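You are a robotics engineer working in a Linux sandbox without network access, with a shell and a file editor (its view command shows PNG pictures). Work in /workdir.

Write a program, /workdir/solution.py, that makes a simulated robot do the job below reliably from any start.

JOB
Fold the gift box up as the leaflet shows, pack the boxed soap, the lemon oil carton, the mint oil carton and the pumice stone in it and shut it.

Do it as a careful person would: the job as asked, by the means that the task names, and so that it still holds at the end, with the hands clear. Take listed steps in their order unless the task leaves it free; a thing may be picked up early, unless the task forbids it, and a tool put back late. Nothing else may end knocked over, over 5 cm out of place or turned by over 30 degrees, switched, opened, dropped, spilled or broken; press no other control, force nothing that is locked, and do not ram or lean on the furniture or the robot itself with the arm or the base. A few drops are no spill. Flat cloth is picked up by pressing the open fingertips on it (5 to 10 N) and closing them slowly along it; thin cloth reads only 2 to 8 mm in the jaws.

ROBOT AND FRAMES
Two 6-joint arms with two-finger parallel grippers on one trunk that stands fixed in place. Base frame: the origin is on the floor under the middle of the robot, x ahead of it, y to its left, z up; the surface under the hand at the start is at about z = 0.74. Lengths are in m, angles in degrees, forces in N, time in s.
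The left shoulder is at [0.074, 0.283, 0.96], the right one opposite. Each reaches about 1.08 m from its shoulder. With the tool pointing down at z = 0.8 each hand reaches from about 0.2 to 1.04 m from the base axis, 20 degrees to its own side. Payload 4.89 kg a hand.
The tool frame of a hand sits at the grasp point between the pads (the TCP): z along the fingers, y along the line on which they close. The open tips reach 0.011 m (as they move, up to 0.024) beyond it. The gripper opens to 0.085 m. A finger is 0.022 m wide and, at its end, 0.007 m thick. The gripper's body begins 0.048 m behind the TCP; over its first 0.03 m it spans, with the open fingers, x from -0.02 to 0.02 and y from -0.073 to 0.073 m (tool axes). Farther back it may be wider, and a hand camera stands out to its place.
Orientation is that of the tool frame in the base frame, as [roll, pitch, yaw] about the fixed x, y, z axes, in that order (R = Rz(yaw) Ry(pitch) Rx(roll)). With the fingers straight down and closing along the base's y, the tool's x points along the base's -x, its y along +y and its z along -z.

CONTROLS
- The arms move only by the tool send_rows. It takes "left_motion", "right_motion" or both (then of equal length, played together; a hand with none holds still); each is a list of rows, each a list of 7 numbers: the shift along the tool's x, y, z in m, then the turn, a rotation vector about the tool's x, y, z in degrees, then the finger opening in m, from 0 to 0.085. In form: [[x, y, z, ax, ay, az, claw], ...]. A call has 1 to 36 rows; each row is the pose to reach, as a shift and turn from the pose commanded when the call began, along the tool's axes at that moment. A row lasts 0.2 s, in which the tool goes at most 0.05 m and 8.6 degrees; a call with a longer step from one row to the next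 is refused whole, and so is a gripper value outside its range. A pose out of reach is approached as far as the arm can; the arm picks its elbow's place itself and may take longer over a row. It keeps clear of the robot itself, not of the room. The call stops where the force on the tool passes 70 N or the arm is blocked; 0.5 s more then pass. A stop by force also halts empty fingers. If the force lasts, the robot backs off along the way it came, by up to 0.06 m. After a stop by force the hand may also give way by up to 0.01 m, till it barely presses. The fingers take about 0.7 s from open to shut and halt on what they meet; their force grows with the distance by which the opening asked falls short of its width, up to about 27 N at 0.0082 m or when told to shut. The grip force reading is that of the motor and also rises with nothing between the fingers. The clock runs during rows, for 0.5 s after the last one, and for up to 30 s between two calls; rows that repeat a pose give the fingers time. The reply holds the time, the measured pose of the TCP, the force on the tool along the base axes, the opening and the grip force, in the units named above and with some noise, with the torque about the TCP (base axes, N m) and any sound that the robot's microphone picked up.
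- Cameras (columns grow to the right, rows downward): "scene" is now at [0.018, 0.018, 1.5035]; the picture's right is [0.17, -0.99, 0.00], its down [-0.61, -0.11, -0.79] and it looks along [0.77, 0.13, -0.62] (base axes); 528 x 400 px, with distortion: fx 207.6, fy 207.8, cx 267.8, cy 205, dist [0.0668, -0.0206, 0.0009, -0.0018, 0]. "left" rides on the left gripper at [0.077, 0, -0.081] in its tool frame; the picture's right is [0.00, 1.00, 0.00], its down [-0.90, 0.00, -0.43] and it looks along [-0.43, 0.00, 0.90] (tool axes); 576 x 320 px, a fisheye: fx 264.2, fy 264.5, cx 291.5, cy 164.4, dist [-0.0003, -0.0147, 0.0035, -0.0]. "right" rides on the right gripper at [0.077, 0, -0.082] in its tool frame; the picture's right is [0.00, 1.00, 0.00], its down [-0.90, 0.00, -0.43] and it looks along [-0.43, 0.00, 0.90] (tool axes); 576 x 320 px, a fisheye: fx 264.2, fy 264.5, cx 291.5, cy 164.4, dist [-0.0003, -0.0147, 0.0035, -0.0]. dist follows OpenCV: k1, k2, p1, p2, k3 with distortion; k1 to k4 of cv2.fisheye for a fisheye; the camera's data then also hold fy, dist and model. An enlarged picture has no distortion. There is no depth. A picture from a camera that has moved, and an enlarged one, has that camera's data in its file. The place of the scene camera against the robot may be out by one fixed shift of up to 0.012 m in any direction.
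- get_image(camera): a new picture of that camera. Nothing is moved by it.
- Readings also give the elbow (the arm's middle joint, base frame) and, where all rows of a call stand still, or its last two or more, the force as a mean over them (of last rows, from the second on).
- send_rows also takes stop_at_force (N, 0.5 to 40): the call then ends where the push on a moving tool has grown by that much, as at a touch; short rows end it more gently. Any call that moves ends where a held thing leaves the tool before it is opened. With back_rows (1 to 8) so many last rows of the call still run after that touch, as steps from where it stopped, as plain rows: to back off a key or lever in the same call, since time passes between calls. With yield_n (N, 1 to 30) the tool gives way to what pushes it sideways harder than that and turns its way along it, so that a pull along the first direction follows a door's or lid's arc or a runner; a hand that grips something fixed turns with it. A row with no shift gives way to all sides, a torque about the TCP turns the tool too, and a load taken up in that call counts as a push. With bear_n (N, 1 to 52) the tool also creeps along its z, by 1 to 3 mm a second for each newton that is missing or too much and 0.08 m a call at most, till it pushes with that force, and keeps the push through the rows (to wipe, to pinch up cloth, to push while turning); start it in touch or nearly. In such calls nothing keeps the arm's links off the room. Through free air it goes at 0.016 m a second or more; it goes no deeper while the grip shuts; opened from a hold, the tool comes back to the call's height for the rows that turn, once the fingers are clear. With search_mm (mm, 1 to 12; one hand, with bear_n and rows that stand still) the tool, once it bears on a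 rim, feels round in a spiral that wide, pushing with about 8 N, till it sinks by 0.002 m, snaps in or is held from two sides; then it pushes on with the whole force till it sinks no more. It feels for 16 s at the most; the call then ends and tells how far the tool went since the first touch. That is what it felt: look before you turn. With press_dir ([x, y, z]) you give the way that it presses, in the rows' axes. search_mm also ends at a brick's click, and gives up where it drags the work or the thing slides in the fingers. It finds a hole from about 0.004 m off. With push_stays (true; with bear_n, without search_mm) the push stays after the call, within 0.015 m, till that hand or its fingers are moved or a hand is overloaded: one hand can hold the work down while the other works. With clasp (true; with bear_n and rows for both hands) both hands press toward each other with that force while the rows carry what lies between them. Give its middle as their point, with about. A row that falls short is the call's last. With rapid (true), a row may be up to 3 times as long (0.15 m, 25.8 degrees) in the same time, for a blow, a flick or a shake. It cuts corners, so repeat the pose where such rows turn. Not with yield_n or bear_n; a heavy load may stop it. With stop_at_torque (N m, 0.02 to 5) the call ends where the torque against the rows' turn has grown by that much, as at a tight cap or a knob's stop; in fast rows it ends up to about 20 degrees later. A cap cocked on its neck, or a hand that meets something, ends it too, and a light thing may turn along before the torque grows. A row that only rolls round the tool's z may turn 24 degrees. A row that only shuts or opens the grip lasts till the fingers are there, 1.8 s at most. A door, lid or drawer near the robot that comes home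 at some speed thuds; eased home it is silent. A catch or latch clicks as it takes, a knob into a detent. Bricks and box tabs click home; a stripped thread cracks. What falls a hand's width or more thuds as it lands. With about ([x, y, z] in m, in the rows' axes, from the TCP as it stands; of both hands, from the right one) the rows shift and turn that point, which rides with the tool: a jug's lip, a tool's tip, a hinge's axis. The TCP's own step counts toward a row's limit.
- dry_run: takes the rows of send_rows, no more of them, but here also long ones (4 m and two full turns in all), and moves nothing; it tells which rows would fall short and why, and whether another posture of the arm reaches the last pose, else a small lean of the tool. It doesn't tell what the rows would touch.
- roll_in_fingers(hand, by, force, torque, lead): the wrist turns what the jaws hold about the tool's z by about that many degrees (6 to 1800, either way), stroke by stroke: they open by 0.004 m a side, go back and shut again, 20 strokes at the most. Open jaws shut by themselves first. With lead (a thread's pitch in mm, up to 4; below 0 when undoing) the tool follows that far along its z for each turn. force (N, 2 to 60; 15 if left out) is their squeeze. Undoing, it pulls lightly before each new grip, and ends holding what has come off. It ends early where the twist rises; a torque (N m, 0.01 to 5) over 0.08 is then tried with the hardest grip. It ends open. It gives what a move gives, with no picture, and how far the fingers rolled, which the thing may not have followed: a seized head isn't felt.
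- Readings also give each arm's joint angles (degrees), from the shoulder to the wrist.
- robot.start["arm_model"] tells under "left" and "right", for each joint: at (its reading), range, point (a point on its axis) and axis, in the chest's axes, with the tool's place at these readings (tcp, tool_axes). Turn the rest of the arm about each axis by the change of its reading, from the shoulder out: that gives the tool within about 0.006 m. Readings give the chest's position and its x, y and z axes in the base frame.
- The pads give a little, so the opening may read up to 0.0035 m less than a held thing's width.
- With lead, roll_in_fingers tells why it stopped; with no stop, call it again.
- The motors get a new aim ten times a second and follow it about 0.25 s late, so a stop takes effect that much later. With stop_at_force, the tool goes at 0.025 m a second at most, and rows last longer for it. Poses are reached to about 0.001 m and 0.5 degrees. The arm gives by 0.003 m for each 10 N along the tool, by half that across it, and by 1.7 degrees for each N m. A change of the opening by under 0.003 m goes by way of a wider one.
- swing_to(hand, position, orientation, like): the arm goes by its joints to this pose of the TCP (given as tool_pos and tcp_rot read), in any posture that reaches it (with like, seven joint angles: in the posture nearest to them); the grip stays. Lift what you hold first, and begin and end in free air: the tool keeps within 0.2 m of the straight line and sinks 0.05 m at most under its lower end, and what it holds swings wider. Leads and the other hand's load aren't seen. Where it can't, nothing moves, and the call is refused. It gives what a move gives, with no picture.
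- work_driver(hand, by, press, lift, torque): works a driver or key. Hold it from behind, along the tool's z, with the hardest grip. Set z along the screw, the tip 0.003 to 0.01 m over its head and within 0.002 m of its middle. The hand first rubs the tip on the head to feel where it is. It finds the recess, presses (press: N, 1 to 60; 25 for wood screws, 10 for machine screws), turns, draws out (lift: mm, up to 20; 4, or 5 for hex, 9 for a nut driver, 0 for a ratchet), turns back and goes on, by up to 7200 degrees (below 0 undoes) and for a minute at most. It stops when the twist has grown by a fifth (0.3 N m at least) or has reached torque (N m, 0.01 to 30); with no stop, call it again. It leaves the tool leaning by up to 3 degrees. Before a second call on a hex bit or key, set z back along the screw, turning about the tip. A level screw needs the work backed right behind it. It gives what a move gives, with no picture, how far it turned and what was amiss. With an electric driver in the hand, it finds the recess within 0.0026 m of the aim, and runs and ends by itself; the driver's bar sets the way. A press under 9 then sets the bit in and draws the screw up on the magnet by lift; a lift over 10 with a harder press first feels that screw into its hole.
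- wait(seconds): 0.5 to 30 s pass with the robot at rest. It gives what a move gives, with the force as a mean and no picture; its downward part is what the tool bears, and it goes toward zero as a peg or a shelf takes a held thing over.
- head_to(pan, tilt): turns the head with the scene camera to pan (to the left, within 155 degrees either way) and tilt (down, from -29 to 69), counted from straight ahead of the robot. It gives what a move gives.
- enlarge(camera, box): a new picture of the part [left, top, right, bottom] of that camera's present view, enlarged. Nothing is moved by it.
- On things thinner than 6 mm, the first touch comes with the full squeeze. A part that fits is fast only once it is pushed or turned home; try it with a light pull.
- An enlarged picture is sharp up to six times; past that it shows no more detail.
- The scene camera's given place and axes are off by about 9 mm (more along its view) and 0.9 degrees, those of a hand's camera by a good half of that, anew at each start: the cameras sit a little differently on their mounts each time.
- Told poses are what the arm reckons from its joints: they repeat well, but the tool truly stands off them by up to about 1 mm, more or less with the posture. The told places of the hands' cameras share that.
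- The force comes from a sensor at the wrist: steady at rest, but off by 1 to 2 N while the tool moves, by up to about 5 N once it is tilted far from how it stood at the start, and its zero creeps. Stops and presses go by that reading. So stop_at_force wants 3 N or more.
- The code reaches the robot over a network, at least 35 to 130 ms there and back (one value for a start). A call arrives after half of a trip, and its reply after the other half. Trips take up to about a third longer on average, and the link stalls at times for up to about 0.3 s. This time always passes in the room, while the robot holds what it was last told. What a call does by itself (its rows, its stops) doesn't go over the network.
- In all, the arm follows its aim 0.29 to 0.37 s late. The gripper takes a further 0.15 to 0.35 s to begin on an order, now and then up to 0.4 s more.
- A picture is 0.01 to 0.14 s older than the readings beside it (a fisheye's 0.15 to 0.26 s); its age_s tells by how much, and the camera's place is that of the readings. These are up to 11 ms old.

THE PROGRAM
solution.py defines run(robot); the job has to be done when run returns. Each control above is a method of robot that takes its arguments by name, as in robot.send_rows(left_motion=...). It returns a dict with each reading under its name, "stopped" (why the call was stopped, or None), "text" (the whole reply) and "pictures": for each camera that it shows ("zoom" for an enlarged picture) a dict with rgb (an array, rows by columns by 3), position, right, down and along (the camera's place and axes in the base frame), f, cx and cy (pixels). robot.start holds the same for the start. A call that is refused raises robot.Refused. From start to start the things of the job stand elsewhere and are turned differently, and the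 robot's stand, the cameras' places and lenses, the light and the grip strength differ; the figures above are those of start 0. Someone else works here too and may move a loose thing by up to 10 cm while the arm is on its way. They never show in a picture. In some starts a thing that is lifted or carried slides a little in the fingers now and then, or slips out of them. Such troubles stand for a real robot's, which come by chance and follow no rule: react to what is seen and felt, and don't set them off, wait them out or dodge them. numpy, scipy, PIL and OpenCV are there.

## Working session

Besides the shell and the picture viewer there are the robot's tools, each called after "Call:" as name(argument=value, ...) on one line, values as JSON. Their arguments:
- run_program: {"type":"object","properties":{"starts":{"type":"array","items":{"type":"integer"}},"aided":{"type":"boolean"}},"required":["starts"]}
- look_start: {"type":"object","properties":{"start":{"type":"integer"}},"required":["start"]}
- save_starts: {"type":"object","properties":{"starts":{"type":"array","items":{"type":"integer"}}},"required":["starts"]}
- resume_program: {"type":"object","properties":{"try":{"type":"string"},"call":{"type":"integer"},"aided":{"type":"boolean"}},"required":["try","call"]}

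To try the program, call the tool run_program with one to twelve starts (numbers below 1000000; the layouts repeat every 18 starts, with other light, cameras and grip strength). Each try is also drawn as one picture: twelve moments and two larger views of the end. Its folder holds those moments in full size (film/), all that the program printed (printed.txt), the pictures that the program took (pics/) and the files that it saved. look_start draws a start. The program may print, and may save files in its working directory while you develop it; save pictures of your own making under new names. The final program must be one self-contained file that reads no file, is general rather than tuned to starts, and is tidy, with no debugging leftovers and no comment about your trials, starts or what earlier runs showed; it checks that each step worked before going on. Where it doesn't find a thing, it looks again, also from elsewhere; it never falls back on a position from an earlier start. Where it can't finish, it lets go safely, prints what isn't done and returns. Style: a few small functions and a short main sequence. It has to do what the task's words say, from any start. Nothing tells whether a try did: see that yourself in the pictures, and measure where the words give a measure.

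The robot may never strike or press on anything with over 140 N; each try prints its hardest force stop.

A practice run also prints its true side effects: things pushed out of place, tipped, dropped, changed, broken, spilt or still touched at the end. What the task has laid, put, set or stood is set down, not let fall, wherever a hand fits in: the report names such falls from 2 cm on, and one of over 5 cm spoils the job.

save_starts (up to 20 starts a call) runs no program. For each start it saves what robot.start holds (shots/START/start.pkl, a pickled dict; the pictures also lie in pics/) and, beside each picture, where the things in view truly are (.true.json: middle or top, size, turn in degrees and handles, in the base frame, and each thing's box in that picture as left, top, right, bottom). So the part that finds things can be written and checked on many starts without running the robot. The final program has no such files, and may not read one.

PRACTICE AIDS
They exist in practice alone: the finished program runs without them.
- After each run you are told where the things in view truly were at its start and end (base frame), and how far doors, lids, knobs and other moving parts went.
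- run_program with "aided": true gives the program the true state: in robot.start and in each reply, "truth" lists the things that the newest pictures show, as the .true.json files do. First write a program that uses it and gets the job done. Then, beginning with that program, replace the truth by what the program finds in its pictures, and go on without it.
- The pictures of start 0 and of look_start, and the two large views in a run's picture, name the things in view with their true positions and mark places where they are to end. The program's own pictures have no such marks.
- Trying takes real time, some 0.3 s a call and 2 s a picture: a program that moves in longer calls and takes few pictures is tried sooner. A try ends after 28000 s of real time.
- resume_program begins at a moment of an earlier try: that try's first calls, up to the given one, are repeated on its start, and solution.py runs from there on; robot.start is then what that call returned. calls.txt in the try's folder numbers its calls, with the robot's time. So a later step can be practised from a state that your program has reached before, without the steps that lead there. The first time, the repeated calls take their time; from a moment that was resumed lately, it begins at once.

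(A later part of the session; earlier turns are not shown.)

Call:
run_program(starts=[0,1,2,3,4,5,6,9,10,13], aided=true)

```text
start 0: the program ran to its end; ended at 549 s after 197 calls; force stops 0; side effects: none; picture: runs/047_start0/film.png
truly, at the start (base frame, m): gift box middle [0.773, 0.242, 0.741], turned 26.0 degrees; boxed soap middle [0.951, -0.167, 0.762], turned -170.0 degrees; gift box inside top [0.772, 0.244, 0.743], turned 26.0 degrees; lemon oil carton middle [0.938, -0.053, 0.764], turned -90.0 degrees; mint oil carton middle [0.844, -0.063, 0.764], turned -79.0 degrees; pumice stone middle [0.842, -0.179, 0.76], turned -94.0 degrees; gift box left lid wing middle [0.599, 0.362, 0.741], turned to 0.0 degrees (shut 90.0, open 0.0); gift box lid middle [0.693, 0.405, 0.741], turned to 0.0 degrees (shut 90.0, open 0.0); gift box back wall middle [0.732, 0.326, 0.741], turned to -0.0 degrees (shut 90.0, open 0.0); gift box left back ear middle [0.631, 0.275, 0.741], turned to 0.0 degrees (shut 90.0, open 0.0); gift box lid flap middle [0.656, 0.48, 0.741], turned to 0.0 degrees (shut 90.0, open 0.0); gift box left side middle [0.672, 0.192, 0.741], turned to 0.0 degrees (shut 90.0, open 0.0); gift box right lid wing middle [0.785, 0.453, 0.741], turned to 0.0 degrees (shut 90.0, open 0.0); gift box right back ear middle [0.834, 0.375, 0.741], turned to 0.0 degrees (shut 90.0, open 0.0); gift box right side middle [0.875, 0.292, 0.741], turned to 0.0 degrees (shut 90.0, open 0.0); gift box front wall middle [0.814, 0.158, 0.741], turned to -0.0 degrees (shut 90.0, open 0.0)
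truly, at the end (base frame, m): gift box middle [0.664, 0.226, 0.741], turned 0.0 degrees; boxed soap middle [0.951, -0.167, 0.762], turned -170.0 degrees; gift box inside top [0.664, 0.228, 0.743], turned 0.0 degrees; lemon oil carton middle [0.938, -0.053, 0.764], turned -90.0 degrees; mint oil carton middle [0.844, -0.063, 0.764], turned -79.0 degrees; pumice stone middle [0.842, -0.179, 0.76], turned -94.0 degrees; goods board middle [0.895, -0.113, 0.744], turned -174.0 degrees; gift box left lid wing middle [0.561, 0.411, 0.742], turned to 0.0 degrees (shut 90.0, open 0.0); gift box left back ear middle [0.594, 0.297, 0.766], turned to 84.3 degrees (shut 90.0, open 0.0); gift box inner wall middle [0.663, 0.145, 0.794], turned to 19.7 degrees (shut 90.0, open 0.0); gift box wall top middle [0.663, 0.128, 0.777], turned to 70.2 degrees (shut 90.0, open 0.0); gift box right front ear middle [0.73, 0.156, 0.766], turned to 85.0 degrees (shut 90.0, open 0.0); gift box lid flap middle [0.665, 0.491, 0.742], turned to -0.0 degrees (shut 90.0, open 0.0); gift box lid middle [0.664, 0.408, 0.742], turned to -0.0 degrees (shut 90.0, open 0.0); gift box front wall middle [0.663, 0.14, 0.758], turned to 47.9 degrees (shut 90.0, open 0.0); gift box left side middle [0.569, 0.227, 0.763], turned to 82.9 degrees (shut 90.0, open 0.0)
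truly, parts that move: gift box left lid wing turns from 90 (shut) to 0 (open) degrees: 0 at the start, 0 to 0 on the way, 0 at the end; gift box lid turns from 90 (shut) to 0 (open) degrees: 0 at the start, -0.1 to 0 on the way, -0 at the end; gift box back wall turns from 90 (shut) to 0 (open) degrees: -0 at the start, -0 to 0.2 on the way, 0.1 at the end; gift box left back ear turns from 90 (shut) to 0 (open) degrees: 0 at the start, -20.4 to 146.2 on the way, 84.3 at the end; gift box lid flap turns from 90 (shut) to 0 (open) degrees: 0 at the start, 0 to 0 on the way, -0 at the end; gift box left side turns from 90 (shut) to 0 (open) degrees: 0 at the start, 0 to 143.5 on the way, 82.9 at the end; gift box right lid wing turns from 90 (shut) to 0 (open) degrees: 0 at the start, 0 to 0 on the way, 0 at the end; gift box right back ear turns from 90 (shut) to 0 (open) degrees: 0 at the start, -26.1 to 148.4 on the way, 85.6 at the end
last: roll the inner wall in real 1008

start 1: the program ran to its end; ended at 957 s after 406 calls; force stops 0; side effects: none; picture: runs/047_start1/film.png
truly, at the start (base frame, m): gift box middle [0.77, 0.253, 0.741], turned -104.0 degrees; boxed soap middle [0.772, -0.075, 0.762], turned -4.0 degrees; gift box inside top [0.772, 0.252, 0.743], turned -104.0 degrees; lemon oil carton middle [0.757, -0.189, 0.764], turned 76.0 degrees; mint oil carton middle [0.851, -0.201, 0.764], turned 87.0 degrees; pumice stone middle [0.881, -0.089, 0.76], turned 72.0 degrees; gift box inner wall middle [0.632, 0.287, 0.741], turned to 0.0 degrees (shut 90.0, open 0.0); gift box wall top middle [0.656, 0.281, 0.741], turned to -0.0 degrees (shut 90.0, open 0.0); gift box front wall middle [0.68, 0.275, 0.741], turned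 to -0.0 degrees (shut 90.0, open 0.0); gift box right front ear middle [0.651, 0.166, 0.741], turned to -0.0 degrees (shut 90.0, open 0.0); gift box left front ear middle [0.705, 0.385, 0.741], turned to -0.0 degrees (shut 90.0, open 0.0); goods board middle [0.814, -0.141, 0.744], turned -8.0 degrees; gift box right side middle [0.744, 0.143, 0.741], turned to 0.0 degrees (shut 90.0, open 0.0); gift box left side middle [0.797, 0.363, 0.741], turned to 0.0 degrees (shut 90.0, open 0.0); gift box back wall middle [0.861, 0.23, 0.741], turned to -0.0 degrees (shut 90.0, open 0.0); gift box right back ear middle [0.834, 0.121, 0.741], turned to 0.0 degrees (shut 90.0, open 0.0)
truly, at the end (base frame, m): gift box middle [0.676, 0.103, 0.741], turned 1.0 degrees; gift box wall top middle [0.677, 0.034, 0.785], turned to 86.9 degrees (shut 90.0, open 0.0); gift box left front ear middle [0.612, 0.034, 0.763], turned to 89.5 degrees (shut 90.0, open 0.0); gift box lid flap middle [0.677, 0.043, 0.78], turned to 89.6 degrees (shut 90.0, open 0.0); goods board middle [0.814, -0.141, 0.744], turned -8.0 degrees; gift box front wall middle [0.677, 0.031, 0.763], turned to 89.3 degrees (shut 90.0, open 0.0); gift box inner wall middle [0.677, 0.038, 0.764], turned to 92.2 degrees (shut 90.0, open 0.0); gift box back wall middle [0.676, 0.176, 0.763], turned to 86.5 degrees (shut 90.0, open 0.0); gift box left lid wing middle [0.589, 0.105, 0.775], turned to 87.5 degrees (shut 90.0, open 0.0); gift box left side middle [0.585, 0.102, 0.763], turned to 89.3 degrees (shut 90.0, open 0.0); gift box lid middle [0.676, 0.111, 0.791], turned to 87.9 degrees (shut 90.0, open 0.0); gift box right lid wing middle [0.764, 0.107, 0.775], turned to 88.3 degrees (shut 90.0, open 0.0);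 gift box right side middle [0.768, 0.104, 0.763], turned to 88.9 degrees (shut 90.0, open 0.0)
truly, parts that move: gift box inner wall turns from 90 (shut) to 0 (open) degrees: 0 at the start, -0.3 to 108.8 on the way, 92.2 at the end; gift box wall top turns from 90 (shut) to 0 (open) degrees: -0 at the start, -0.4 to 89.5 on the way, 86.9 at the end; gift box front wall turns from 90 (shut) to 0 (open) degrees: -0 at the start, -0 to 92.8 on the way, 89.3 at the end; gift box right front ear turns from 90 (shut) to 0 (open) degrees: -0 at the start, -25.4 to 147.7 on the way, 89.5 at the end; gift box left front ear turns from 90 (shut) to 0 (open) degrees: -0 at the start, -18.3 to 143.2 on the way, 89.5 at the end; gift box right side turns from 90 (shut) to 0 (open) degrees: 0 at the start, -0.1 to 145.4 on the way, 88.9 at the end; gift box left side turns from 90 (shut) to 0 (open) degrees: 0 at the start, 0 to 142.7 on the way, 89.3 at the end; gift box back wall turns from 90 (shut) to 0 (open) degrees: -0 at the start, -0.3 to 90.6 on the way, 86.5 at the end
pack the lemon oil carton: stopped in row 15 (right hand): the held thing left the tool; the commanded pose is
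The box is folded, packed and shut.
last: shut the box real 1611

start 2: the program ran to its end; ended at 529 s after 193 calls; force stops 0; side effects: none; picture: runs/047_start2/film.png
truly, at the start (base frame, m): gift box middle [0.789, 0.129, 0.741], turned 40.0 degrees; boxed soap middle [0.781, -0.24, 0.762], turned 92.0 degrees; gift box inside top [0.788, 0.13, 0.743], turned 40.0 degrees; lemon oil carton middle [0.896, -0.244, 0.764], turned 172.0 degrees; mint oil carton middle [0.899, -0.149, 0.764], turned -177.0 degrees; pumice stone middle [0.785, -0.13, 0.76], turned 168.0 degrees; gift box left lid wing middle [0.592, 0.204, 0.741], turned to 0.0 degrees (shut 90.0, open 0.0); gift box left back ear middle [0.643, 0.127, 0.741], turned to 0.0 degrees (shut 90.0, open 0.0); gift box lid middle [0.673, 0.268, 0.741], turned to -0.0 degrees (shut 90.0, open 0.0); gift box left side middle [0.702, 0.056, 0.741], turned to 0.0 degrees (shut 90.0, open 0.0); gift box back wall middle [0.729, 0.2, 0.741], turned to -0.0 degrees (shut 90.0, open 0.0); gift box lid flap middle [0.619, 0.332, 0.741], turned to 0.0 degrees (shut 90.0, open 0.0); gift box left front ear middle [0.763, -0.017, 0.741], turned to -0.0 degrees (shut 90.0, open 0.0); gift box right lid wing middle [0.75, 0.336, 0.741], turned to 0.0 degrees (shut 90.0, open 0.0); gift box right back ear middle [0.816, 0.272, 0.741], turned to 0.0 degrees (shut 90.0, open 0.0); gift box front wall middle [0.849, 0.057, 0.741], turned to -0.0 degrees (shut 90.0, open 0.0)
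truly, at the end (base frame, m): gift box middle [0.654, 0.203, 0.741], turned -1.0 degrees; boxed soap middle [0.781, -0.24, 0.762], turned 92.0 degrees; gift box inside top [0.654, 0.205, 0.743], turned -1.0 degrees; lemon oil carton middle [0.896, -0.244, 0.764], turned 172.0 degrees; mint oil carton middle [0.899, -0.149, 0.764], turned -177.0 degrees; pumice stone middle [0.785, -0.13, 0.76], turned 168.0 degrees; gift box left lid wing middle [0.554, 0.389, 0.742], turned to 0.0 degrees (shut 90.0, open 0.0); goods board middle [0.843, -0.192, 0.744], turned 88.0 degrees; gift box left back ear middle [0.585, 0.274, 0.766], turned to 86.3 degrees (shut 90.0, open 0.0); gift box inner wall middle [0.652, 0.103, 0.784], turned to 36.2 degrees (shut 90.0, open 0.0); gift box wall top middle [0.652, 0.092, 0.763], turned to 62.4 degrees (shut 90.0, open 0.0); gift box lid flap middle [0.659, 0.468, 0.741], turned to -0.0 degrees (shut 90.0, open 0.0); gift box lid middle [0.657, 0.384, 0.742], turned to -0.0 degrees (shut 90.0, open 0.0); gift box right front ear middle [0.72, 0.131, 0.766], turned to 84.5 degrees (shut 90.0, open 0.0); gift box front wall middle [0.652, 0.112, 0.75], turned to 24.0 degrees (shut 90.0, open 0.0); gift box left side middle [0.559, 0.205, 0.763], turned to 82.4 degrees (shut 90.0, open 0.0)
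truly, parts that move: gift box left lid wing turns from 90 (shut) to 0 (open) degrees: 0 at the start, 0 to 0 on the way, 0 at the end; gift box left back ear turns from 90 (shut) to 0 (open) degrees: 0 at the start, -22 to 148.5 on the way, 86.3 at the end; gift box lid turns from 90 (shut) to 0 (open) degrees: -0 at the start, -0.1 to -0 on the way, -0 at the end; gift box left side turns from 90 (shut) to 0 (open) degrees: 0 at the start, 0 to 144 on the way, 82.4 at the end; gift box back wall turns from 90 (shut) to 0 (open) degrees: -0 at the start, -0 to 0.2 on the way, 0 at the end; gift box lid flap turns from 90 (shut) to 0 (open) degrees: 0 at the start, 0 to 0 on the way, -0 at the end; gift box left front ear turns from 90 (shut) to 0 (open) degrees: -0 at the start, -22.1 to 148.8 on the way, 86.5 at the end; gift box right lid wing turns from 90 (shut) to 0 (open) degrees: 0 at the start, 0 to 0 on the way, -0 at the end
roll the inner wall in: the box is no longer where it stood
Stopped: the box is not to be made out.  Not done: roll the inner wall in, fold the left wing, fold the right 
last: roll the inner wall in real 910

start 3: the program ran to its end; ended at 567 s after 212 calls; force stops 0; side effects: none; picture: runs/047_start3/film.png
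truly, at the start (base frame, m): gift box middle [0.826, 0.244, 0.741], turned 27.0 degrees; boxed soap middle [0.876, -0.166, 0.762], turned 161.0 degrees; gift box inside top [0.826, 0.245, 0.743], turned 27.0 degrees; lemon oil carton middle [0.922, -0.06, 0.764], turned -119.0 degrees; mint oil carton middle [0.835, -0.023, 0.764], turned -108.0 degrees; pumice stone middle [0.775, -0.122, 0.76], turned -123.0 degrees; gift box left back ear middle [0.684, 0.276, 0.741], turned to 0.0 degrees (shut 90.0, open 0.0); gift box left lid wing middle [0.652, 0.362, 0.741], turned to 0.0 degrees (shut 90.0, open 0.0); gift box left side middle [0.725, 0.193, 0.741], turned to 0.0 degrees (shut 90.0, open 0.0); gift box left front ear middle [0.768, 0.108, 0.741], turned to -0.0 degrees (shut 90.0, open 0.0); gift box back wall middle [0.785, 0.327, 0.741], turned to -0.0 degrees (shut 90.0, open 0.0); gift box lid middle [0.745, 0.406, 0.741], turned to -0.0 degrees (shut 90.0, open 0.0); goods board middle [0.854, -0.091, 0.744], turned 157.0 degrees; gift box lid flap middle [0.707, 0.48, 0.741], turned to 0.0 degrees (shut 90.0, open 0.0); gift box front wall middle [0.868, 0.16, 0.741], turned to -0.0 degrees (shut 90.0, open 0.0)
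truly, at the end (base frame, m): gift box middle [0.767, 0.335, 0.741], turned 166.0 degrees; boxed soap middle [0.874, -0.168, 0.762], turned 163.0 degrees; gift box inside top [0.766, 0.333, 0.743], turned 166.0 degrees; lemon oil carton middle [0.915, -0.061, 0.764], turned -117.0 degrees; mint oil carton middle [0.827, -0.027, 0.764], turned -106.0 degrees; pumice stone middle [0.771, -0.128, 0.76], turned -121.0 degrees; gift box lid flap middle [0.702, 0.078, 0.742], turned to -0.0 degrees (shut 90.0, open 0.0); gift box left lid wing middle [0.821, 0.131, 0.742], turned to 0.0 degrees (shut 90.0, open 0.0); goods board middle [0.848, -0.094, 0.744], turned 159.0 degrees; gift box lid middle [0.722, 0.159, 0.742], turned to -0.0 degrees (shut 90.0, open 0.0); gift box right front ear middle [0.719, 0.419, 0.766], turned to 86.2 degrees (shut 90.0, open 0.0); gift box right side middle [0.676, 0.358, 0.763], turned to 83.6 degrees (shut 90.0, open 0.0); gift box left back ear middle [0.817, 0.249, 0.766], turned to 84.4 degrees (shut 90.0, open 0.0); gift box right lid wing middle [0.622, 0.182, 0.742], turned to 0.2 degrees (shut 90.0, open 0.0); gift box back wall middle [0.744, 0.245, 0.742], turned to 0.0 degrees (shut 90.0, open 0.0); gift box inner wall middle [0.787, 0.415, 0.791], turned to 36.4 degrees (shut 90.0, open 0.0)
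truly, parts that move: gift box left back ear turns from 90 (shut) to 0 (open) degrees: 0 at the start, -20.7 to 145.3 on the way, 84.4 at the end; gift box left lid wing turns from 90 (shut) to 0 (open) degrees: 0 at the start, 0 to 0 on the way, 0 at the end; gift box left side turns from 90 (shut) to 0 (open) degrees: 0 at the start, 0 to 143.7 on the way, 82.8 at the end; gift box left front ear turns from 90 (shut) to 0 (open) degrees: -0 at the start, -20.7 to 145.3 on the way, 83.9 at the end; gift box back wall turns from 90 (shut) to 0 (open) degrees: -0 at the start, -0.3 to 0.2 on the way, 0 at the end; gift box lid turns from 90 (shut) to 0 (open) degrees: -0 at the start, -0.1 to 0.1 on the way, -0 at the end; gift box lid flap turns from 90 (shut) to 0 (open) degrees: 0 at the start, 0 to 0 on the way, -0 at the end; gift box front wall turns from 90 (shut) to 0 (open) degrees: -0 at the start, -0 to 92.4 on the way, 45.2 at the end
roll the inner wall in: a pose was out of reach
roll the inner wall in: a pose was out of reach
last: roll the inner wall in real 981

start 4: the program ran to its end; ended at 562 s after 197 calls; force stops 0; side effects: none; picture: runs/047_start4/film.png
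truly, at the start (base frame, m): gift box middle [0.765, 0.321, 0.741], turned 30.0 degrees; boxed soap middle [0.977, -0.168, 0.762], turned -123.0 degrees; gift box inside top [0.764, 0.322, 0.743], turned 30.0 degrees; lemon oil carton middle [0.885, -0.099, 0.764], turned -43.0 degrees; mint oil carton middle [0.828, -0.174, 0.764], turned -32.0 degrees; pumice stone middle [0.911, -0.256, 0.76], turned -47.0 degrees; gift box left side middle [0.666, 0.265, 0.741], turned to 0.0 degrees (shut 90.0, open 0.0); gift box left back ear middle [0.621, 0.345, 0.741], turned to 0.0 degrees (shut 90.0, open 0.0); gift box left front ear middle [0.714, 0.182, 0.741], turned to -0.0 degrees (shut 90.0, open 0.0); gift box back wall middle [0.718, 0.402, 0.741], turned to -0.0 degrees (shut 90.0, open 0.0); gift box left lid wing middle [0.584, 0.43, 0.741], turned to 0.0 degrees (shut 90.0, open 0.0); gift box front wall middle [0.811, 0.24, 0.741], turned to -0.0 degrees (shut 90.0, open 0.0); gift box wall top middle [0.823, 0.218, 0.741], turned to -0.0 degrees (shut 90.0, open 0.0); gift box lid middle [0.675, 0.478, 0.741], turned to -0.0 degrees (shut 90.0, open 0.0); gift box inner wall middle [0.835, 0.197, 0.741], turned to 0.0 degrees (shut 90.0, open 0.0); gift box right side middle [0.863, 0.377, 0.741], turned to 0.0 degrees (shut 90.0, open 0.0)
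truly, at the end (base frame, m): gift box middle [0.666, 0.23, 0.741], turned 0.0 degrees; boxed soap middle [0.977, -0.168, 0.762], turned -123.0 degrees; gift box inside top [0.666, 0.231, 0.743], turned 0.0 degrees; lemon oil carton middle [0.885, -0.099, 0.764], turned -43.0 degrees; mint oil carton middle [0.828, -0.174, 0.764], turned -32.0 degrees; pumice stone middle [0.911, -0.256, 0.76], turned -47.0 degrees; gift box left lid wing middle [0.563, 0.414, 0.742], turned to -0.0 degrees (shut 90.0, open 0.0); goods board middle [0.899, -0.172, 0.744], turned -127.0 degrees; gift box left back ear middle [0.596, 0.301, 0.766], turned to 84.2 degrees (shut 90.0, open 0.0); gift box inner wall middle [0.665, 0.147, 0.792], turned to 23.5 degrees (shut 90.0, open 0.0); gift box wall top middle [0.665, 0.129, 0.775], turned to 71.9 degrees (shut 90.0, open 0.0); gift box right front ear middle [0.733, 0.159, 0.766], turned to 85.7 degrees (shut 90.0, open 0.0); gift box lid flap middle [0.667, 0.494, 0.742], turned to -0.0 degrees (shut 90.0, open 0.0); gift box lid middle [0.666, 0.411, 0.742], turned to -0.0 degrees (shut 90.0, open 0.0); gift box front wall middle [0.665, 0.143, 0.757], turned to 45.3 degrees (shut 90.0, open 0.0); gift box left side middle [0.571, 0.23, 0.763], turned to 83.1 degrees (shut 90.0, open 0.0)
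truly, parts that move: gift box left side turns from 90 (shut) to 0 (open) degrees: 0 at the start, 0 to 144.1 on the way, 83.1 at the end; gift box left back ear turns from 90 (shut) to 0 (open) degrees: 0 at the start, -21.8 to 144.9 on the way, 84.2 at the end; gift box left front ear turns from 90 (shut) to 0 (open) degrees: -0 at the start, -21.8 to 146.7 on the way, 84.8 at the end; gift box back wall turns from 90 (shut) to 0 (open) degrees: -0 at the start, -0.1 to 0.2 on the way, 0.1 at the end; gift box left lid wing turns from 90 (shut) to 0 (open) degrees: 0 at the start, 0 to 0 on the way, -0 at the end; gift box front wall turns from 90 (shut) to 0 (open) degrees: -0 at the start, -0 to 92.5 on the way, 45.3 at the end; gift box wall top turns from 90 (shut) to 0 (open) degrees: -0 at the start, -0 to 121.7 on the way, 71.9 at the end; gift box lid turns from 90 (shut) to 0 (open) degrees: -0 at the start, -0.1 to 0.1 on the way, -0 at the end
last: roll the inner wall in real 1075

start 5: the program ran to its end; ended at 506 s after 184 calls; force stops 0; side effects: none; picture: runs/047_start5/film.png
truly, at the start (base frame, m): gift box middle [0.738, 0.227, 0.741], turned -24.0 degrees; boxed soap middle [0.799, -0.144, 0.762], turned 70.0 degrees; gift box inside top [0.739, 0.229, 0.743], turned -24.0 degrees; lemon oil carton middle [0.903, -0.191, 0.764], turned 150.0 degrees; mint oil carton middle [0.943, -0.105, 0.764], turned 161.0 degrees; pumice stone middle [0.844, -0.044, 0.76], turned 146.0 degrees; gift box left side middle [0.635, 0.273, 0.741], turned to 0.0 degrees (shut 90.0, open 0.0); gift box left back ear middle [0.672, 0.357, 0.741], turned to 0.0 degrees (shut 90.0, open 0.0); gift box back wall middle [0.776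, 0.313, 0.741], turned to -0.0 degrees (shut 90.0, open 0.0); gift box left front ear middle [0.597, 0.186, 0.741], turned to -0.0 degrees (shut 90.0, open 0.0); gift box left lid wing middle [0.718, 0.437, 0.741], turned to 0.0 degrees (shut 90.0, open 0.0); gift box front wall middle [0.701, 0.142, 0.741], turned to -0.0 degrees (shut 90.0, open 0.0); gift box lid middle [0.812, 0.393, 0.741], turned to 0.0 degrees (shut 90.0, open 0.0); gift box wall top middle [0.691, 0.119, 0.741], turned to -0.0 degrees (shut 90.0, open 0.0); gift box inner wall middle [0.681, 0.097, 0.741], turned to 0.0 degrees (shut 90.0, open 0.0); gift box right side middle [0.842, 0.182, 0.741], turned to 0.0 degrees (shut 90.0, open 0.0)
truly, at the end (base frame, m): gift box middle [0.655, 0.229, 0.741], turned -1.0 degrees; boxed soap middle [0.799, -0.144, 0.762], turned 70.0 degrees; gift box inside top [0.655, 0.231, 0.743], turned -1.0 degrees; lemon oil carton middle [0.903, -0.191, 0.764], turned 150.0 degrees; mint oil carton middle [0.943, -0.105, 0.764], turned 161.0 degrees; pumice stone middle [0.844, -0.044, 0.76], turned 146.0 degrees; gift box left lid wing middle [0.555, 0.415, 0.742], turned to 0.0 degrees (shut 90.0, open 0.0); goods board middle [0.874, -0.123, 0.744], turned 66.0 degrees; gift box left back ear middle [0.578, 0.301, 0.771], turned to 83.8 degrees (shut 90.0, open 0.0); gift box inner wall middle [0.653, 0.132, 0.786], turned to 36.7 degrees (shut 90.0, open 0.0); gift box wall top middle [0.653, 0.119, 0.765], turned to 61.4 degrees (shut 90.0, open 0.0); gift box right front ear middle [0.721, 0.157, 0.766], turned to 85.2 degrees (shut 90.0, open 0.0); gift box lid flap middle [0.66, 0.494, 0.742], turned to -0.0 degrees (shut 90.0, open 0.0); gift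 box lid middle [0.658, 0.41, 0.742], turned to -0.0 degrees (shut 90.0, open 0.0); gift box front wall middle [0.653, 0.138, 0.752], turned to 28.0 degrees (shut 90.0, open 0.0); gift box left side middle [0.555, 0.231, 0.761], turned to 66.1 degrees (shut 90.0, open 0.0)
truly, parts that move: gift box left side turns from 90 (shut) to 0 (open) degrees: 0 at the start, 0 to 142.1 on the way, 66.1 at the end; gift box left back ear turns from 90 (shut) to 0 (open) degrees: 0 at the start, -16.8 to 148.8 on the way, 83.8 at the end; gift box back wall turns from 90 (shut) to 0 (open) degrees: -0 at the start, -0.2 to 0.2 on the way, 0.2 at the end; gift box left front ear turns from 90 (shut) to 0 (open) degrees: -0 at the start, -16.8 to 150.5 on the way, 87.3 at the end; gift box left lid wing turns from 90 (shut) to 0 (open) degrees: 0 at the start, 0 to 0 on the way, 0 at the end; gift box front wall turns from 90 (shut) to 0 (open) degrees: -0 at the start, -0 to 92.2 on the way, 28 at the end; gift box lid turns from 90 (shut) to 0 (open) degrees: 0 at the start, -0.1 to 0.2 on the way, -0 at the end; gift box wall top turns from 90 (shut) to 0 (open) degrees: -0 at the start, -0 to 112.1 on the way, 61.4 at the end
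Stopped: the box is not to be made out.  Not done: roll the inner wall in, fold the left wing, fold the right 
last: roll the inner wall in real 877

start 6: the program ran to its end; ended at 553 s after 197 calls; force stops 0; side effects: none; picture: runs/047_start6/film.png
truly, at the start (base frame, m): gift box middle [0.815, 0.318, 0.741], turned 44.0 degrees; boxed soap middle [0.855, -0.241, 0.762], turned 112.0 degrees; gift box inside top [0.814, 0.319, 0.743], turned 44.0 degrees; lemon oil carton middle [0.964, -0.205, 0.764], turned -168.0 degrees; mint oil carton middle [0.934, -0.115, 0.764], turned -157.0 degrees; pumice stone middle [0.82, -0.137, 0.76], turned -172.0 degrees; gift box left back ear middle [0.669, 0.306, 0.741], turned to 0.0 degrees (shut 90.0, open 0.0); gift box left side middle [0.734, 0.239, 0.741], turned to 0.0 degrees (shut 90.0, open 0.0); gift box left lid wing middle [0.612, 0.378, 0.741], turned to 0.0 degrees (shut 90.0, open 0.0); gift box back wall middle [0.75, 0.385, 0.741], turned to -0.0 degrees (shut 90.0, open 0.0); gift box lid middle [0.688, 0.448, 0.741], turned to -0.0 degrees (shut 90.0, open 0.0); gift box left front ear middle [0.801, 0.171, 0.741], turned to -0.0 degrees (shut 90.0, open 0.0); gift box front wall middle [0.88, 0.252, 0.741], turned to -0.0 degrees (shut 90.0, open 0.0); gift box lid flap middle [0.63, 0.508, 0.741], turned to -0.0 degrees (shut 90.0, open 0.0); gift box wall top middle [0.897, 0.234, 0.741], turned to -0.0 degrees (shut 90.0, open 0.0); gift box right back ear middle [0.831, 0.463, 0.741], turned to 0.0 degrees (shut 90.0, open 0.0)
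truly, at the end (base frame, m): gift box middle [0.66, 0.231, 0.741], turned -1.0 degrees; boxed soap middle [0.855, -0.241, 0.762], turned 112.0 degrees; gift box inside top [0.66, 0.233, 0.743], turned -1.0 degrees; lemon oil carton middle [0.964, -0.205, 0.764], turned -168.0 degrees; mint oil carton middle [0.934, -0.115, 0.764], turned -157.0 degrees; pumice stone middle [0.82, -0.137, 0.76], turned -172.0 degrees; gift box left lid wing middle [0.56, 0.417, 0.742], turned to 0.0 degrees (shut 90.0, open 0.0); goods board middle [0.896, -0.175, 0.744], turned 108.0 degrees; gift box left back ear middle [0.591, 0.303, 0.766], turned to 85.0 degrees (shut 90.0, open 0.0); gift box inner wall middle [0.658, 0.148, 0.791], turned to 29.7 degrees (shut 90.0, open 0.0); gift box wall top middle [0.658, 0.13, 0.775], turned to 67.1 degrees (shut 90.0, open 0.0); gift box right front ear middle [0.726, 0.16, 0.766], turned to 85.8 degrees (shut 90.0, open 0.0); gift box lid flap middle [0.665, 0.496, 0.741], turned to -0.0 degrees (shut 90.0, open 0.0); gift box lid middle [0.664, 0.412, 0.742], turned to -0.0 degrees (shut 90.0, open 0.0); gift box front wall middle [0.658, 0.144, 0.757], turned to 44.7 degrees (shut 90.0, open 0.0); gift box left side middle [0.566, 0.233, 0.763], turned to 83.3 degrees (shut 90.0, open 0.0)
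truly, parts that move: gift box left back ear turns from 90 (shut) to 0 (open) degrees: 0 at the start, -22.3 to 147.4 on the way, 85 at the end; gift box left side turns from 90 (shut) to 0 (open) degrees: 0 at the start, 0 to 144.2 on the way, 83.3 at the end; gift box left lid wing turns from 90 (shut) to 0 (open) degrees: 0 at the start, 0 to 0 on the way, 0 at the end; gift box back wall turns from 90 (shut) to 0 (open) degrees: -0 at the start, -0 to 0.2 on the way, 0.2 at the end; gift box lid turns from 90 (shut) to 0 (open) degrees: -0 at the start, -0.1 to -0 on the way, -0 at the end; gift box left front ear turns from 90 (shut) to 0 (open) degrees: -0 at the start, -22.4 to 149 on the way, 86.2 at the end; gift box front wall turns from 90 (shut) to 0 (open) degrees: -0 at the start, -0 to 92.1 on the way, 44.7 at the end; gift box lid flap turns from 90 (shut) to 0 (open) degrees: -0 at the start, -0 to -0 on the way, -0 at the end
last: roll the inner wall in real 1030

start 9: the program ran to its end; ended at 549 s after 213 calls; force stops 0; side effects: none; picture: runs/047_start9/film.png
truly, at the start (base frame, m): gift box middle [0.787, -0.351, 0.741], turned -157.0 degrees; boxed soap middle [0.537, -0.641, 0.762], turned 151.0 degrees; gift box inside top [0.788, -0.353, 0.743], turned -157.0 degrees; lemon oil carton middle [0.599, -0.544, 0.764], turned -129.0 degrees; mint oil carton middle [0.519, -0.493, 0.764], turned -118.0 degrees; pumice stone middle [0.444, -0.582, 0.76], turned -133.0 degrees; goods board middle [0.527, -0.564, 0.744], turned 147.0 degrees; gift box inner wall middle [0.731, -0.22, 0.741], turned to 0.0 degrees (shut 90.0, open 0.0); gift box right back ear middle [0.72, -0.481, 0.741], turned to 0.0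 degrees (shut 90.0, open 0.0); gift box wall top middle [0.74, -0.243, 0.741], turned to -0.0 degrees (shut 90.0, open 0.0); gift box right front ear middle [0.646, -0.308, 0.741], turned to -0.0 degrees (shut 90.0, open 0.0); gift box right lid wing middle [0.765, -0.561, 0.741], turned to 0.0 degrees (shut 90.0, open 0.0); gift box right side middle [0.683, -0.396, 0.741], turned to 0.0 degrees (shut 90.0, open 0.0); gift box front wall middle [0.75, -0.265, 0.741], turned to -0.0 degrees (shut 90.0, open 0.0); gift box left front ear middle [0.853, -0.219, 0.741], turned to -0.0 degrees (shut 90.0, open 0.0); gift box back wall middle [0.824, -0.437, 0.741], turned to -0.0 degrees (shut 90.0, open 0.0)
truly, at the end (base frame, m): gift box middle [0.649, -0.289, 0.742], turned -45.0 degrees; boxed soap middle [0.537, -0.641, 0.762], turned 151.0 degrees; gift box inside top [0.65, -0.288, 0.743], turned -45.0 degrees; lemon oil carton middle [0.599, -0.544, 0.764], turned -129.0 degrees; mint oil carton middle [0.519, -0.493, 0.764], turned -118.0 degrees; pumice stone middle [0.444, -0.582, 0.76], turned -133.0 degrees; gift box left lid wing middle [0.706, -0.086, 0.742], turned to 0.2 degrees (shut 90.0, open 0.0); gift box left back ear middle [0.649, -0.19, 0.765], turned to 85.1 degrees (shut 90.0, open 0.0); gift box inner wall middle [0.56, -0.377, 0.788], turned to 1.3 degrees (shut 90.0, open 0.0); gift box lid flap middle [0.836, -0.102, 0.742], turned to 0.0 degrees (shut 90.0, open 0.0); goods board middle [0.527, -0.564, 0.744], turned 147.0 degrees; gift box lid middle [0.777, -0.161, 0.742], turned to 0.1 degrees (shut 90.0, open 0.0); gift box left side middle [0.582, -0.223, 0.763], turned to 83.8 degrees (shut 90.0, open 0.0); gift box wall top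 middle [0.573, -0.365, 0.772], turned to 1.2 degrees (shut 90.0, open 0.0); gift box back wall middle [0.715, -0.223, 0.742], turned to -0.0 degrees (shut 90.0, open 0.0); gift box left front ear middle [0.551, -0.291, 0.766], turned to 85.3 degrees (shut 90.0, open 0.0)
truly, parts that move: gift box inner wall turns from 90 (shut) to 0 (open) degrees: 0 at the start, 0 to 9.9 on the way, 1.3 at the end; gift box right back ear turns from 90 (shut) to 0 (open) degrees: 0 at the start, -25.1 to 146.7 on the way, 82.2 at the end; gift box wall top turns from 90 (shut) to 0 (open) degrees: -0 at the start, -0 to 11.1 on the way, 1.2 at the end; gift box right front ear turns from 90 (shut) to 0 (open) degrees: -0 at the start, -25.1 to 148.2 on the way, 81.1 at the end; gift box right lid wing turns from 90 (shut) to 0 (open) degrees: 0 at the start, 0 to 0.1 on the way, 0.1 at the end; gift box right side turns from 90 (shut) to 0 (open) degrees: 0 at the start, 0 to 145.2 on the way, 81.1 at the end; gift box front wall turns from 90 (shut) to 0 (open) degrees: -0 at the start, -0 to 85.4 on the way, 40.2 at the end; gift box left front ear turns from 90 (shut) to 0 (open) degrees: -0 at the start, -26.1 to 146.8 on the way, 85.3 at the end
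roll the inner wall in: a pose was out of reach
Stopped: a pose was out of reach.  Not done: roll the inner wall in, fold the left wing, fold the right wing, 
last: fold the front real 951

start 10: the program ran to its end; ended at 849 s after 337 calls; force stops 0; side effects: none; picture: runs/047_start10/film.png
truly, at the start (base frame, m): gift box middle [0.819, 0.238, 0.741], turned -1.0 degrees; boxed soap middle [0.744, -0.045, 0.762], turned 1.0 degrees; gift box inside top [0.819, 0.239, 0.743], turned -1.0 degrees; lemon oil carton middle [0.738, -0.16, 0.764], turned 81.0 degrees; mint oil carton middle [0.833, -0.164, 0.764], turned 92.0 degrees; pumice stone middle [0.853, -0.05, 0.76], turned 77.0 degrees; gift box left back ear middle [0.708, 0.332, 0.741], turned to 0.0 degrees (shut 90.0, open 0.0); gift box left side middle [0.706, 0.24, 0.741], turned to 0.0 degrees (shut 90.0, open 0.0); gift box left lid wing middle [0.719, 0.424, 0.741], turned to 0.0 degrees (shut 90.0, open 0.0); gift box left front ear middle [0.704, 0.144, 0.741], turned to -0.0 degrees (shut 90.0, open 0.0); gift box back wall middle [0.821, 0.331, 0.741], turned to -0.0 degrees (shut 90.0, open 0.0); goods board middle [0.791, -0.107, 0.744], turned -3.0 degrees; gift box lid middle [0.822, 0.419, 0.741], turned to 0.0 degrees (shut 90.0, open 0.0); gift box lid flap middle [0.824, 0.502, 0.741], turned to 0.0 degrees (shut 90.0, open 0.0); gift box front wall middle [0.817, 0.144, 0.741], turned to -0.0 degrees (shut 90.0, open 0.0); gift box wall top middle [0.817, 0.12, 0.741], turned to -0.0 degrees (shut 90.0, open 0.0)
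truly, at the end (base frame, m): gift box middle [0.705, 0.176, 0.741], turned 1.0 degrees; goods board middle [0.791, -0.107, 0.744], turned -3.0 degrees; gift box wall top middle [0.707, 0.108, 0.784], turned to 93.4 degrees (shut 90.0, open 0.0); gift box left front ear middle [0.642, 0.106, 0.763], turned to 89.5 degrees (shut 90.0, open 0.0); gift box front wall middle [0.707, 0.104, 0.763], turned to 89.3 degrees (shut 90.0, open 0.0); gift box lid flap middle [0.707, 0.116, 0.769], turned to 86.8 degrees (shut 90.0, open 0.0); gift box inner wall middle [0.707, 0.111, 0.763], turned to 85.7 degrees (shut 90.0, open 0.0); gift box back wall middle [0.704, 0.249, 0.763], turned to 87.0 degrees (shut 90.0, open 0.0); gift box left lid wing middle [0.618, 0.179, 0.769], turned to 87.5 degrees (shut 90.0, open 0.0); gift box left side middle [0.614, 0.174, 0.763], turned to 89.7 degrees (shut 90.0, open 0.0); gift box lid middle [0.705, 0.183, 0.785], turned to 92.5 degrees (shut 90.0, open 0.0); gift box right lid wing middle [0.793, 0.182, 0.769], turned to 88.3 degrees (shut 90.0, open 0.0); gift box right side middle [0.797, 0.178, 0.763], turned to 89.7 degrees (shut 90.0, open 0.0)
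truly, parts that move: gift box left back ear turns from 90 (shut) to 0 (open) degrees: 0 at the start, -17.8 to 146.9 on the way, 89.3 at the end; gift box left side turns from 90 (shut) to 0 (open) degrees: 0 at the start, 0 to 142.5 on the way, 89.7 at the end; gift box left lid wing turns from 90 (shut) to 0 (open) degrees: 0 at the start, 0 to 154.6 on the way, 87.5 at the end; gift box left front ear turns from 90 (shut) to 0 (open) degrees: -0 at the start, -17.8 to 147.6 on the way, 89.5 at the end; gift box back wall turns from 90 (shut) to 0 (open) degrees: -0 at the start, -0.4 to 90.6 on the way, 87 at the end; gift box lid turns from 90 (shut) to 0 (open) degrees: 0 at the start, -0.8 to 92.5 on the way, 92.5 at the end; gift box lid flap turns from 90 (shut) to 0 (open) degrees: 0 at the start, 0 to 101.3 on the way, 86.8 at the end; gift box front wall turns from 90 (shut) to 0 (open) degrees: -0 at the start, -0 to 92.5 on the way, 89.3 at the end
The box is folded, packed and shut.
last: shut the box real 1500

start 13: the program ran to its end; ended at 559 s after 199 calls; force stops 0; side effects: none; picture: runs/047_start13/film.png
truly, at the start (base frame, m): gift box middle [0.739, 0.205, 0.741], turned -79.0 degrees; boxed soap middle [0.951, -0.003, 0.762], turned -88.0 degrees; gift box inside top [0.74, 0.205, 0.743], turned -79.0 degrees; lemon oil carton middle [0.837, 0.001, 0.764], turned -8.0 degrees; mint oil carton middle [0.833, -0.094, 0.764], turned 3.0 degrees; pumice stone middle [0.948, -0.113, 0.76], turned -12.0 degrees; gift box inner wall middle [0.599, 0.178, 0.741], turned to -0.0 degrees (shut 90.0, open 0.0); gift box wall top middle [0.623, 0.183, 0.741], turned to -0.0 degrees (shut 90.0, open 0.0);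 gift box left front ear middle [0.624, 0.298, 0.741], turned to -0.0 degrees (shut 90.0, open 0.0); goods board middle [0.89, -0.051, 0.744], turned -92.0 degrees; gift box front wall middle [0.647, 0.187, 0.741], turned to -0.0 degrees (shut 90.0, open 0.0); gift box right front ear middle [0.666, 0.076, 0.741], turned to -0.0 degrees (shut 90.0, open 0.0); gift box right side middle [0.76, 0.094, 0.741], turned to 0.0 degrees (shut 90.0, open 0.0); gift box left side middle [0.717, 0.316, 0.741], turned to 0.0 degrees (shut 90.0, open 0.0); gift box right back ear middle [0.851, 0.111, 0.741], turned to 0.0 degrees (shut 90.0, open 0.0)
truly, at the end (base frame, m): gift box middle [0.692, 0.2, 0.741], turned -75.0 degrees; boxed soap middle [0.951, -0.003, 0.762], turned -88.0 degrees; gift box inside top [0.694, 0.2, 0.743], turned -75.0 degrees; lemon oil carton middle [0.837, 0.001, 0.764], turned -8.0 degrees; mint oil carton middle [0.833, -0.094, 0.764], turned 3.0 degrees; pumice stone middle [0.948, -0.113, 0.76], turned -12.0 degrees; gift box left front ear middle [0.607, 0.247, 0.766], turned to 85.6 degrees (shut 90.0, open 0.0); gift box left side middle [0.669, 0.291, 0.763], turned to 83.8 degrees (shut 90.0, open 0.0); gift box right front ear middle [0.642, 0.118, 0.766], turned to 86.9 degrees (shut 90.0, open 0.0); gift box right side middle [0.716, 0.109, 0.763], turned to 83.8 degrees (shut 90.0, open 0.0); goods board middle [0.89, -0.051, 0.744], turned -92.0 degrees; gift box inner wall middle [0.613, 0.18, 0.794], turned to 13.8 degrees (shut 90.0, open 0.0); gift box wall top middle [0.597, 0.175, 0.776], turned to 74.7 degrees (shut 90.0, open 0.0); gift box left back ear middle [0.744, 0.285, 0.765], turned to 83.2 degrees (shut 90.0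, open 0.0); gift box front wall middle [0.609, 0.178, 0.758], turned to 47.7 degrees (shut 90.0, open 0.0); gift box right back ear middle [0.778, 0.15, 0.765], turned to 84.6 degrees (shut 90.0, open 0.0)
truly, parts that move: gift box inner wall turns from 90 (shut) to 0 (open) degrees: -0 at the start, -9.4 to 73.2 on the way, 13.8 at the end; gift box wall top turns from 90 (shut) to 0 (open) degrees: -0 at the start, -0.3 to 126.2 on the way, 74.7 at the end; gift box left front ear turns from 90 (shut) to 0 (open) degrees: -0 at the start, -23.3 to 148 on the way, 85.6 at the end; gift box front wall turns from 90 (shut) to 0 (open) degrees: -0 at the start, -0 to 91.4 on the way, 47.7 at the end; gift box right front ear turns from 90 (shut) to 0 (open) degrees: -0 at the start, -24.2 to 150.5 on the way, 86.9 at the end; gift box right side turns from 90 (shut) to 0 (open) degrees: 0 at the start, 0 to 144.9 on the way, 83.8 at the end; gift box left side turns from 90 (shut) to 0 (open) degrees: 0 at the start, 0 to 144.6 on the way, 83.8 at the end; gift box right back ear turns from 90 (shut) to 0 (open) degrees: 0 at the start, -24.1 to 147.8 on the way, 84.6 at the end
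last: roll the inner wall in real 959
```

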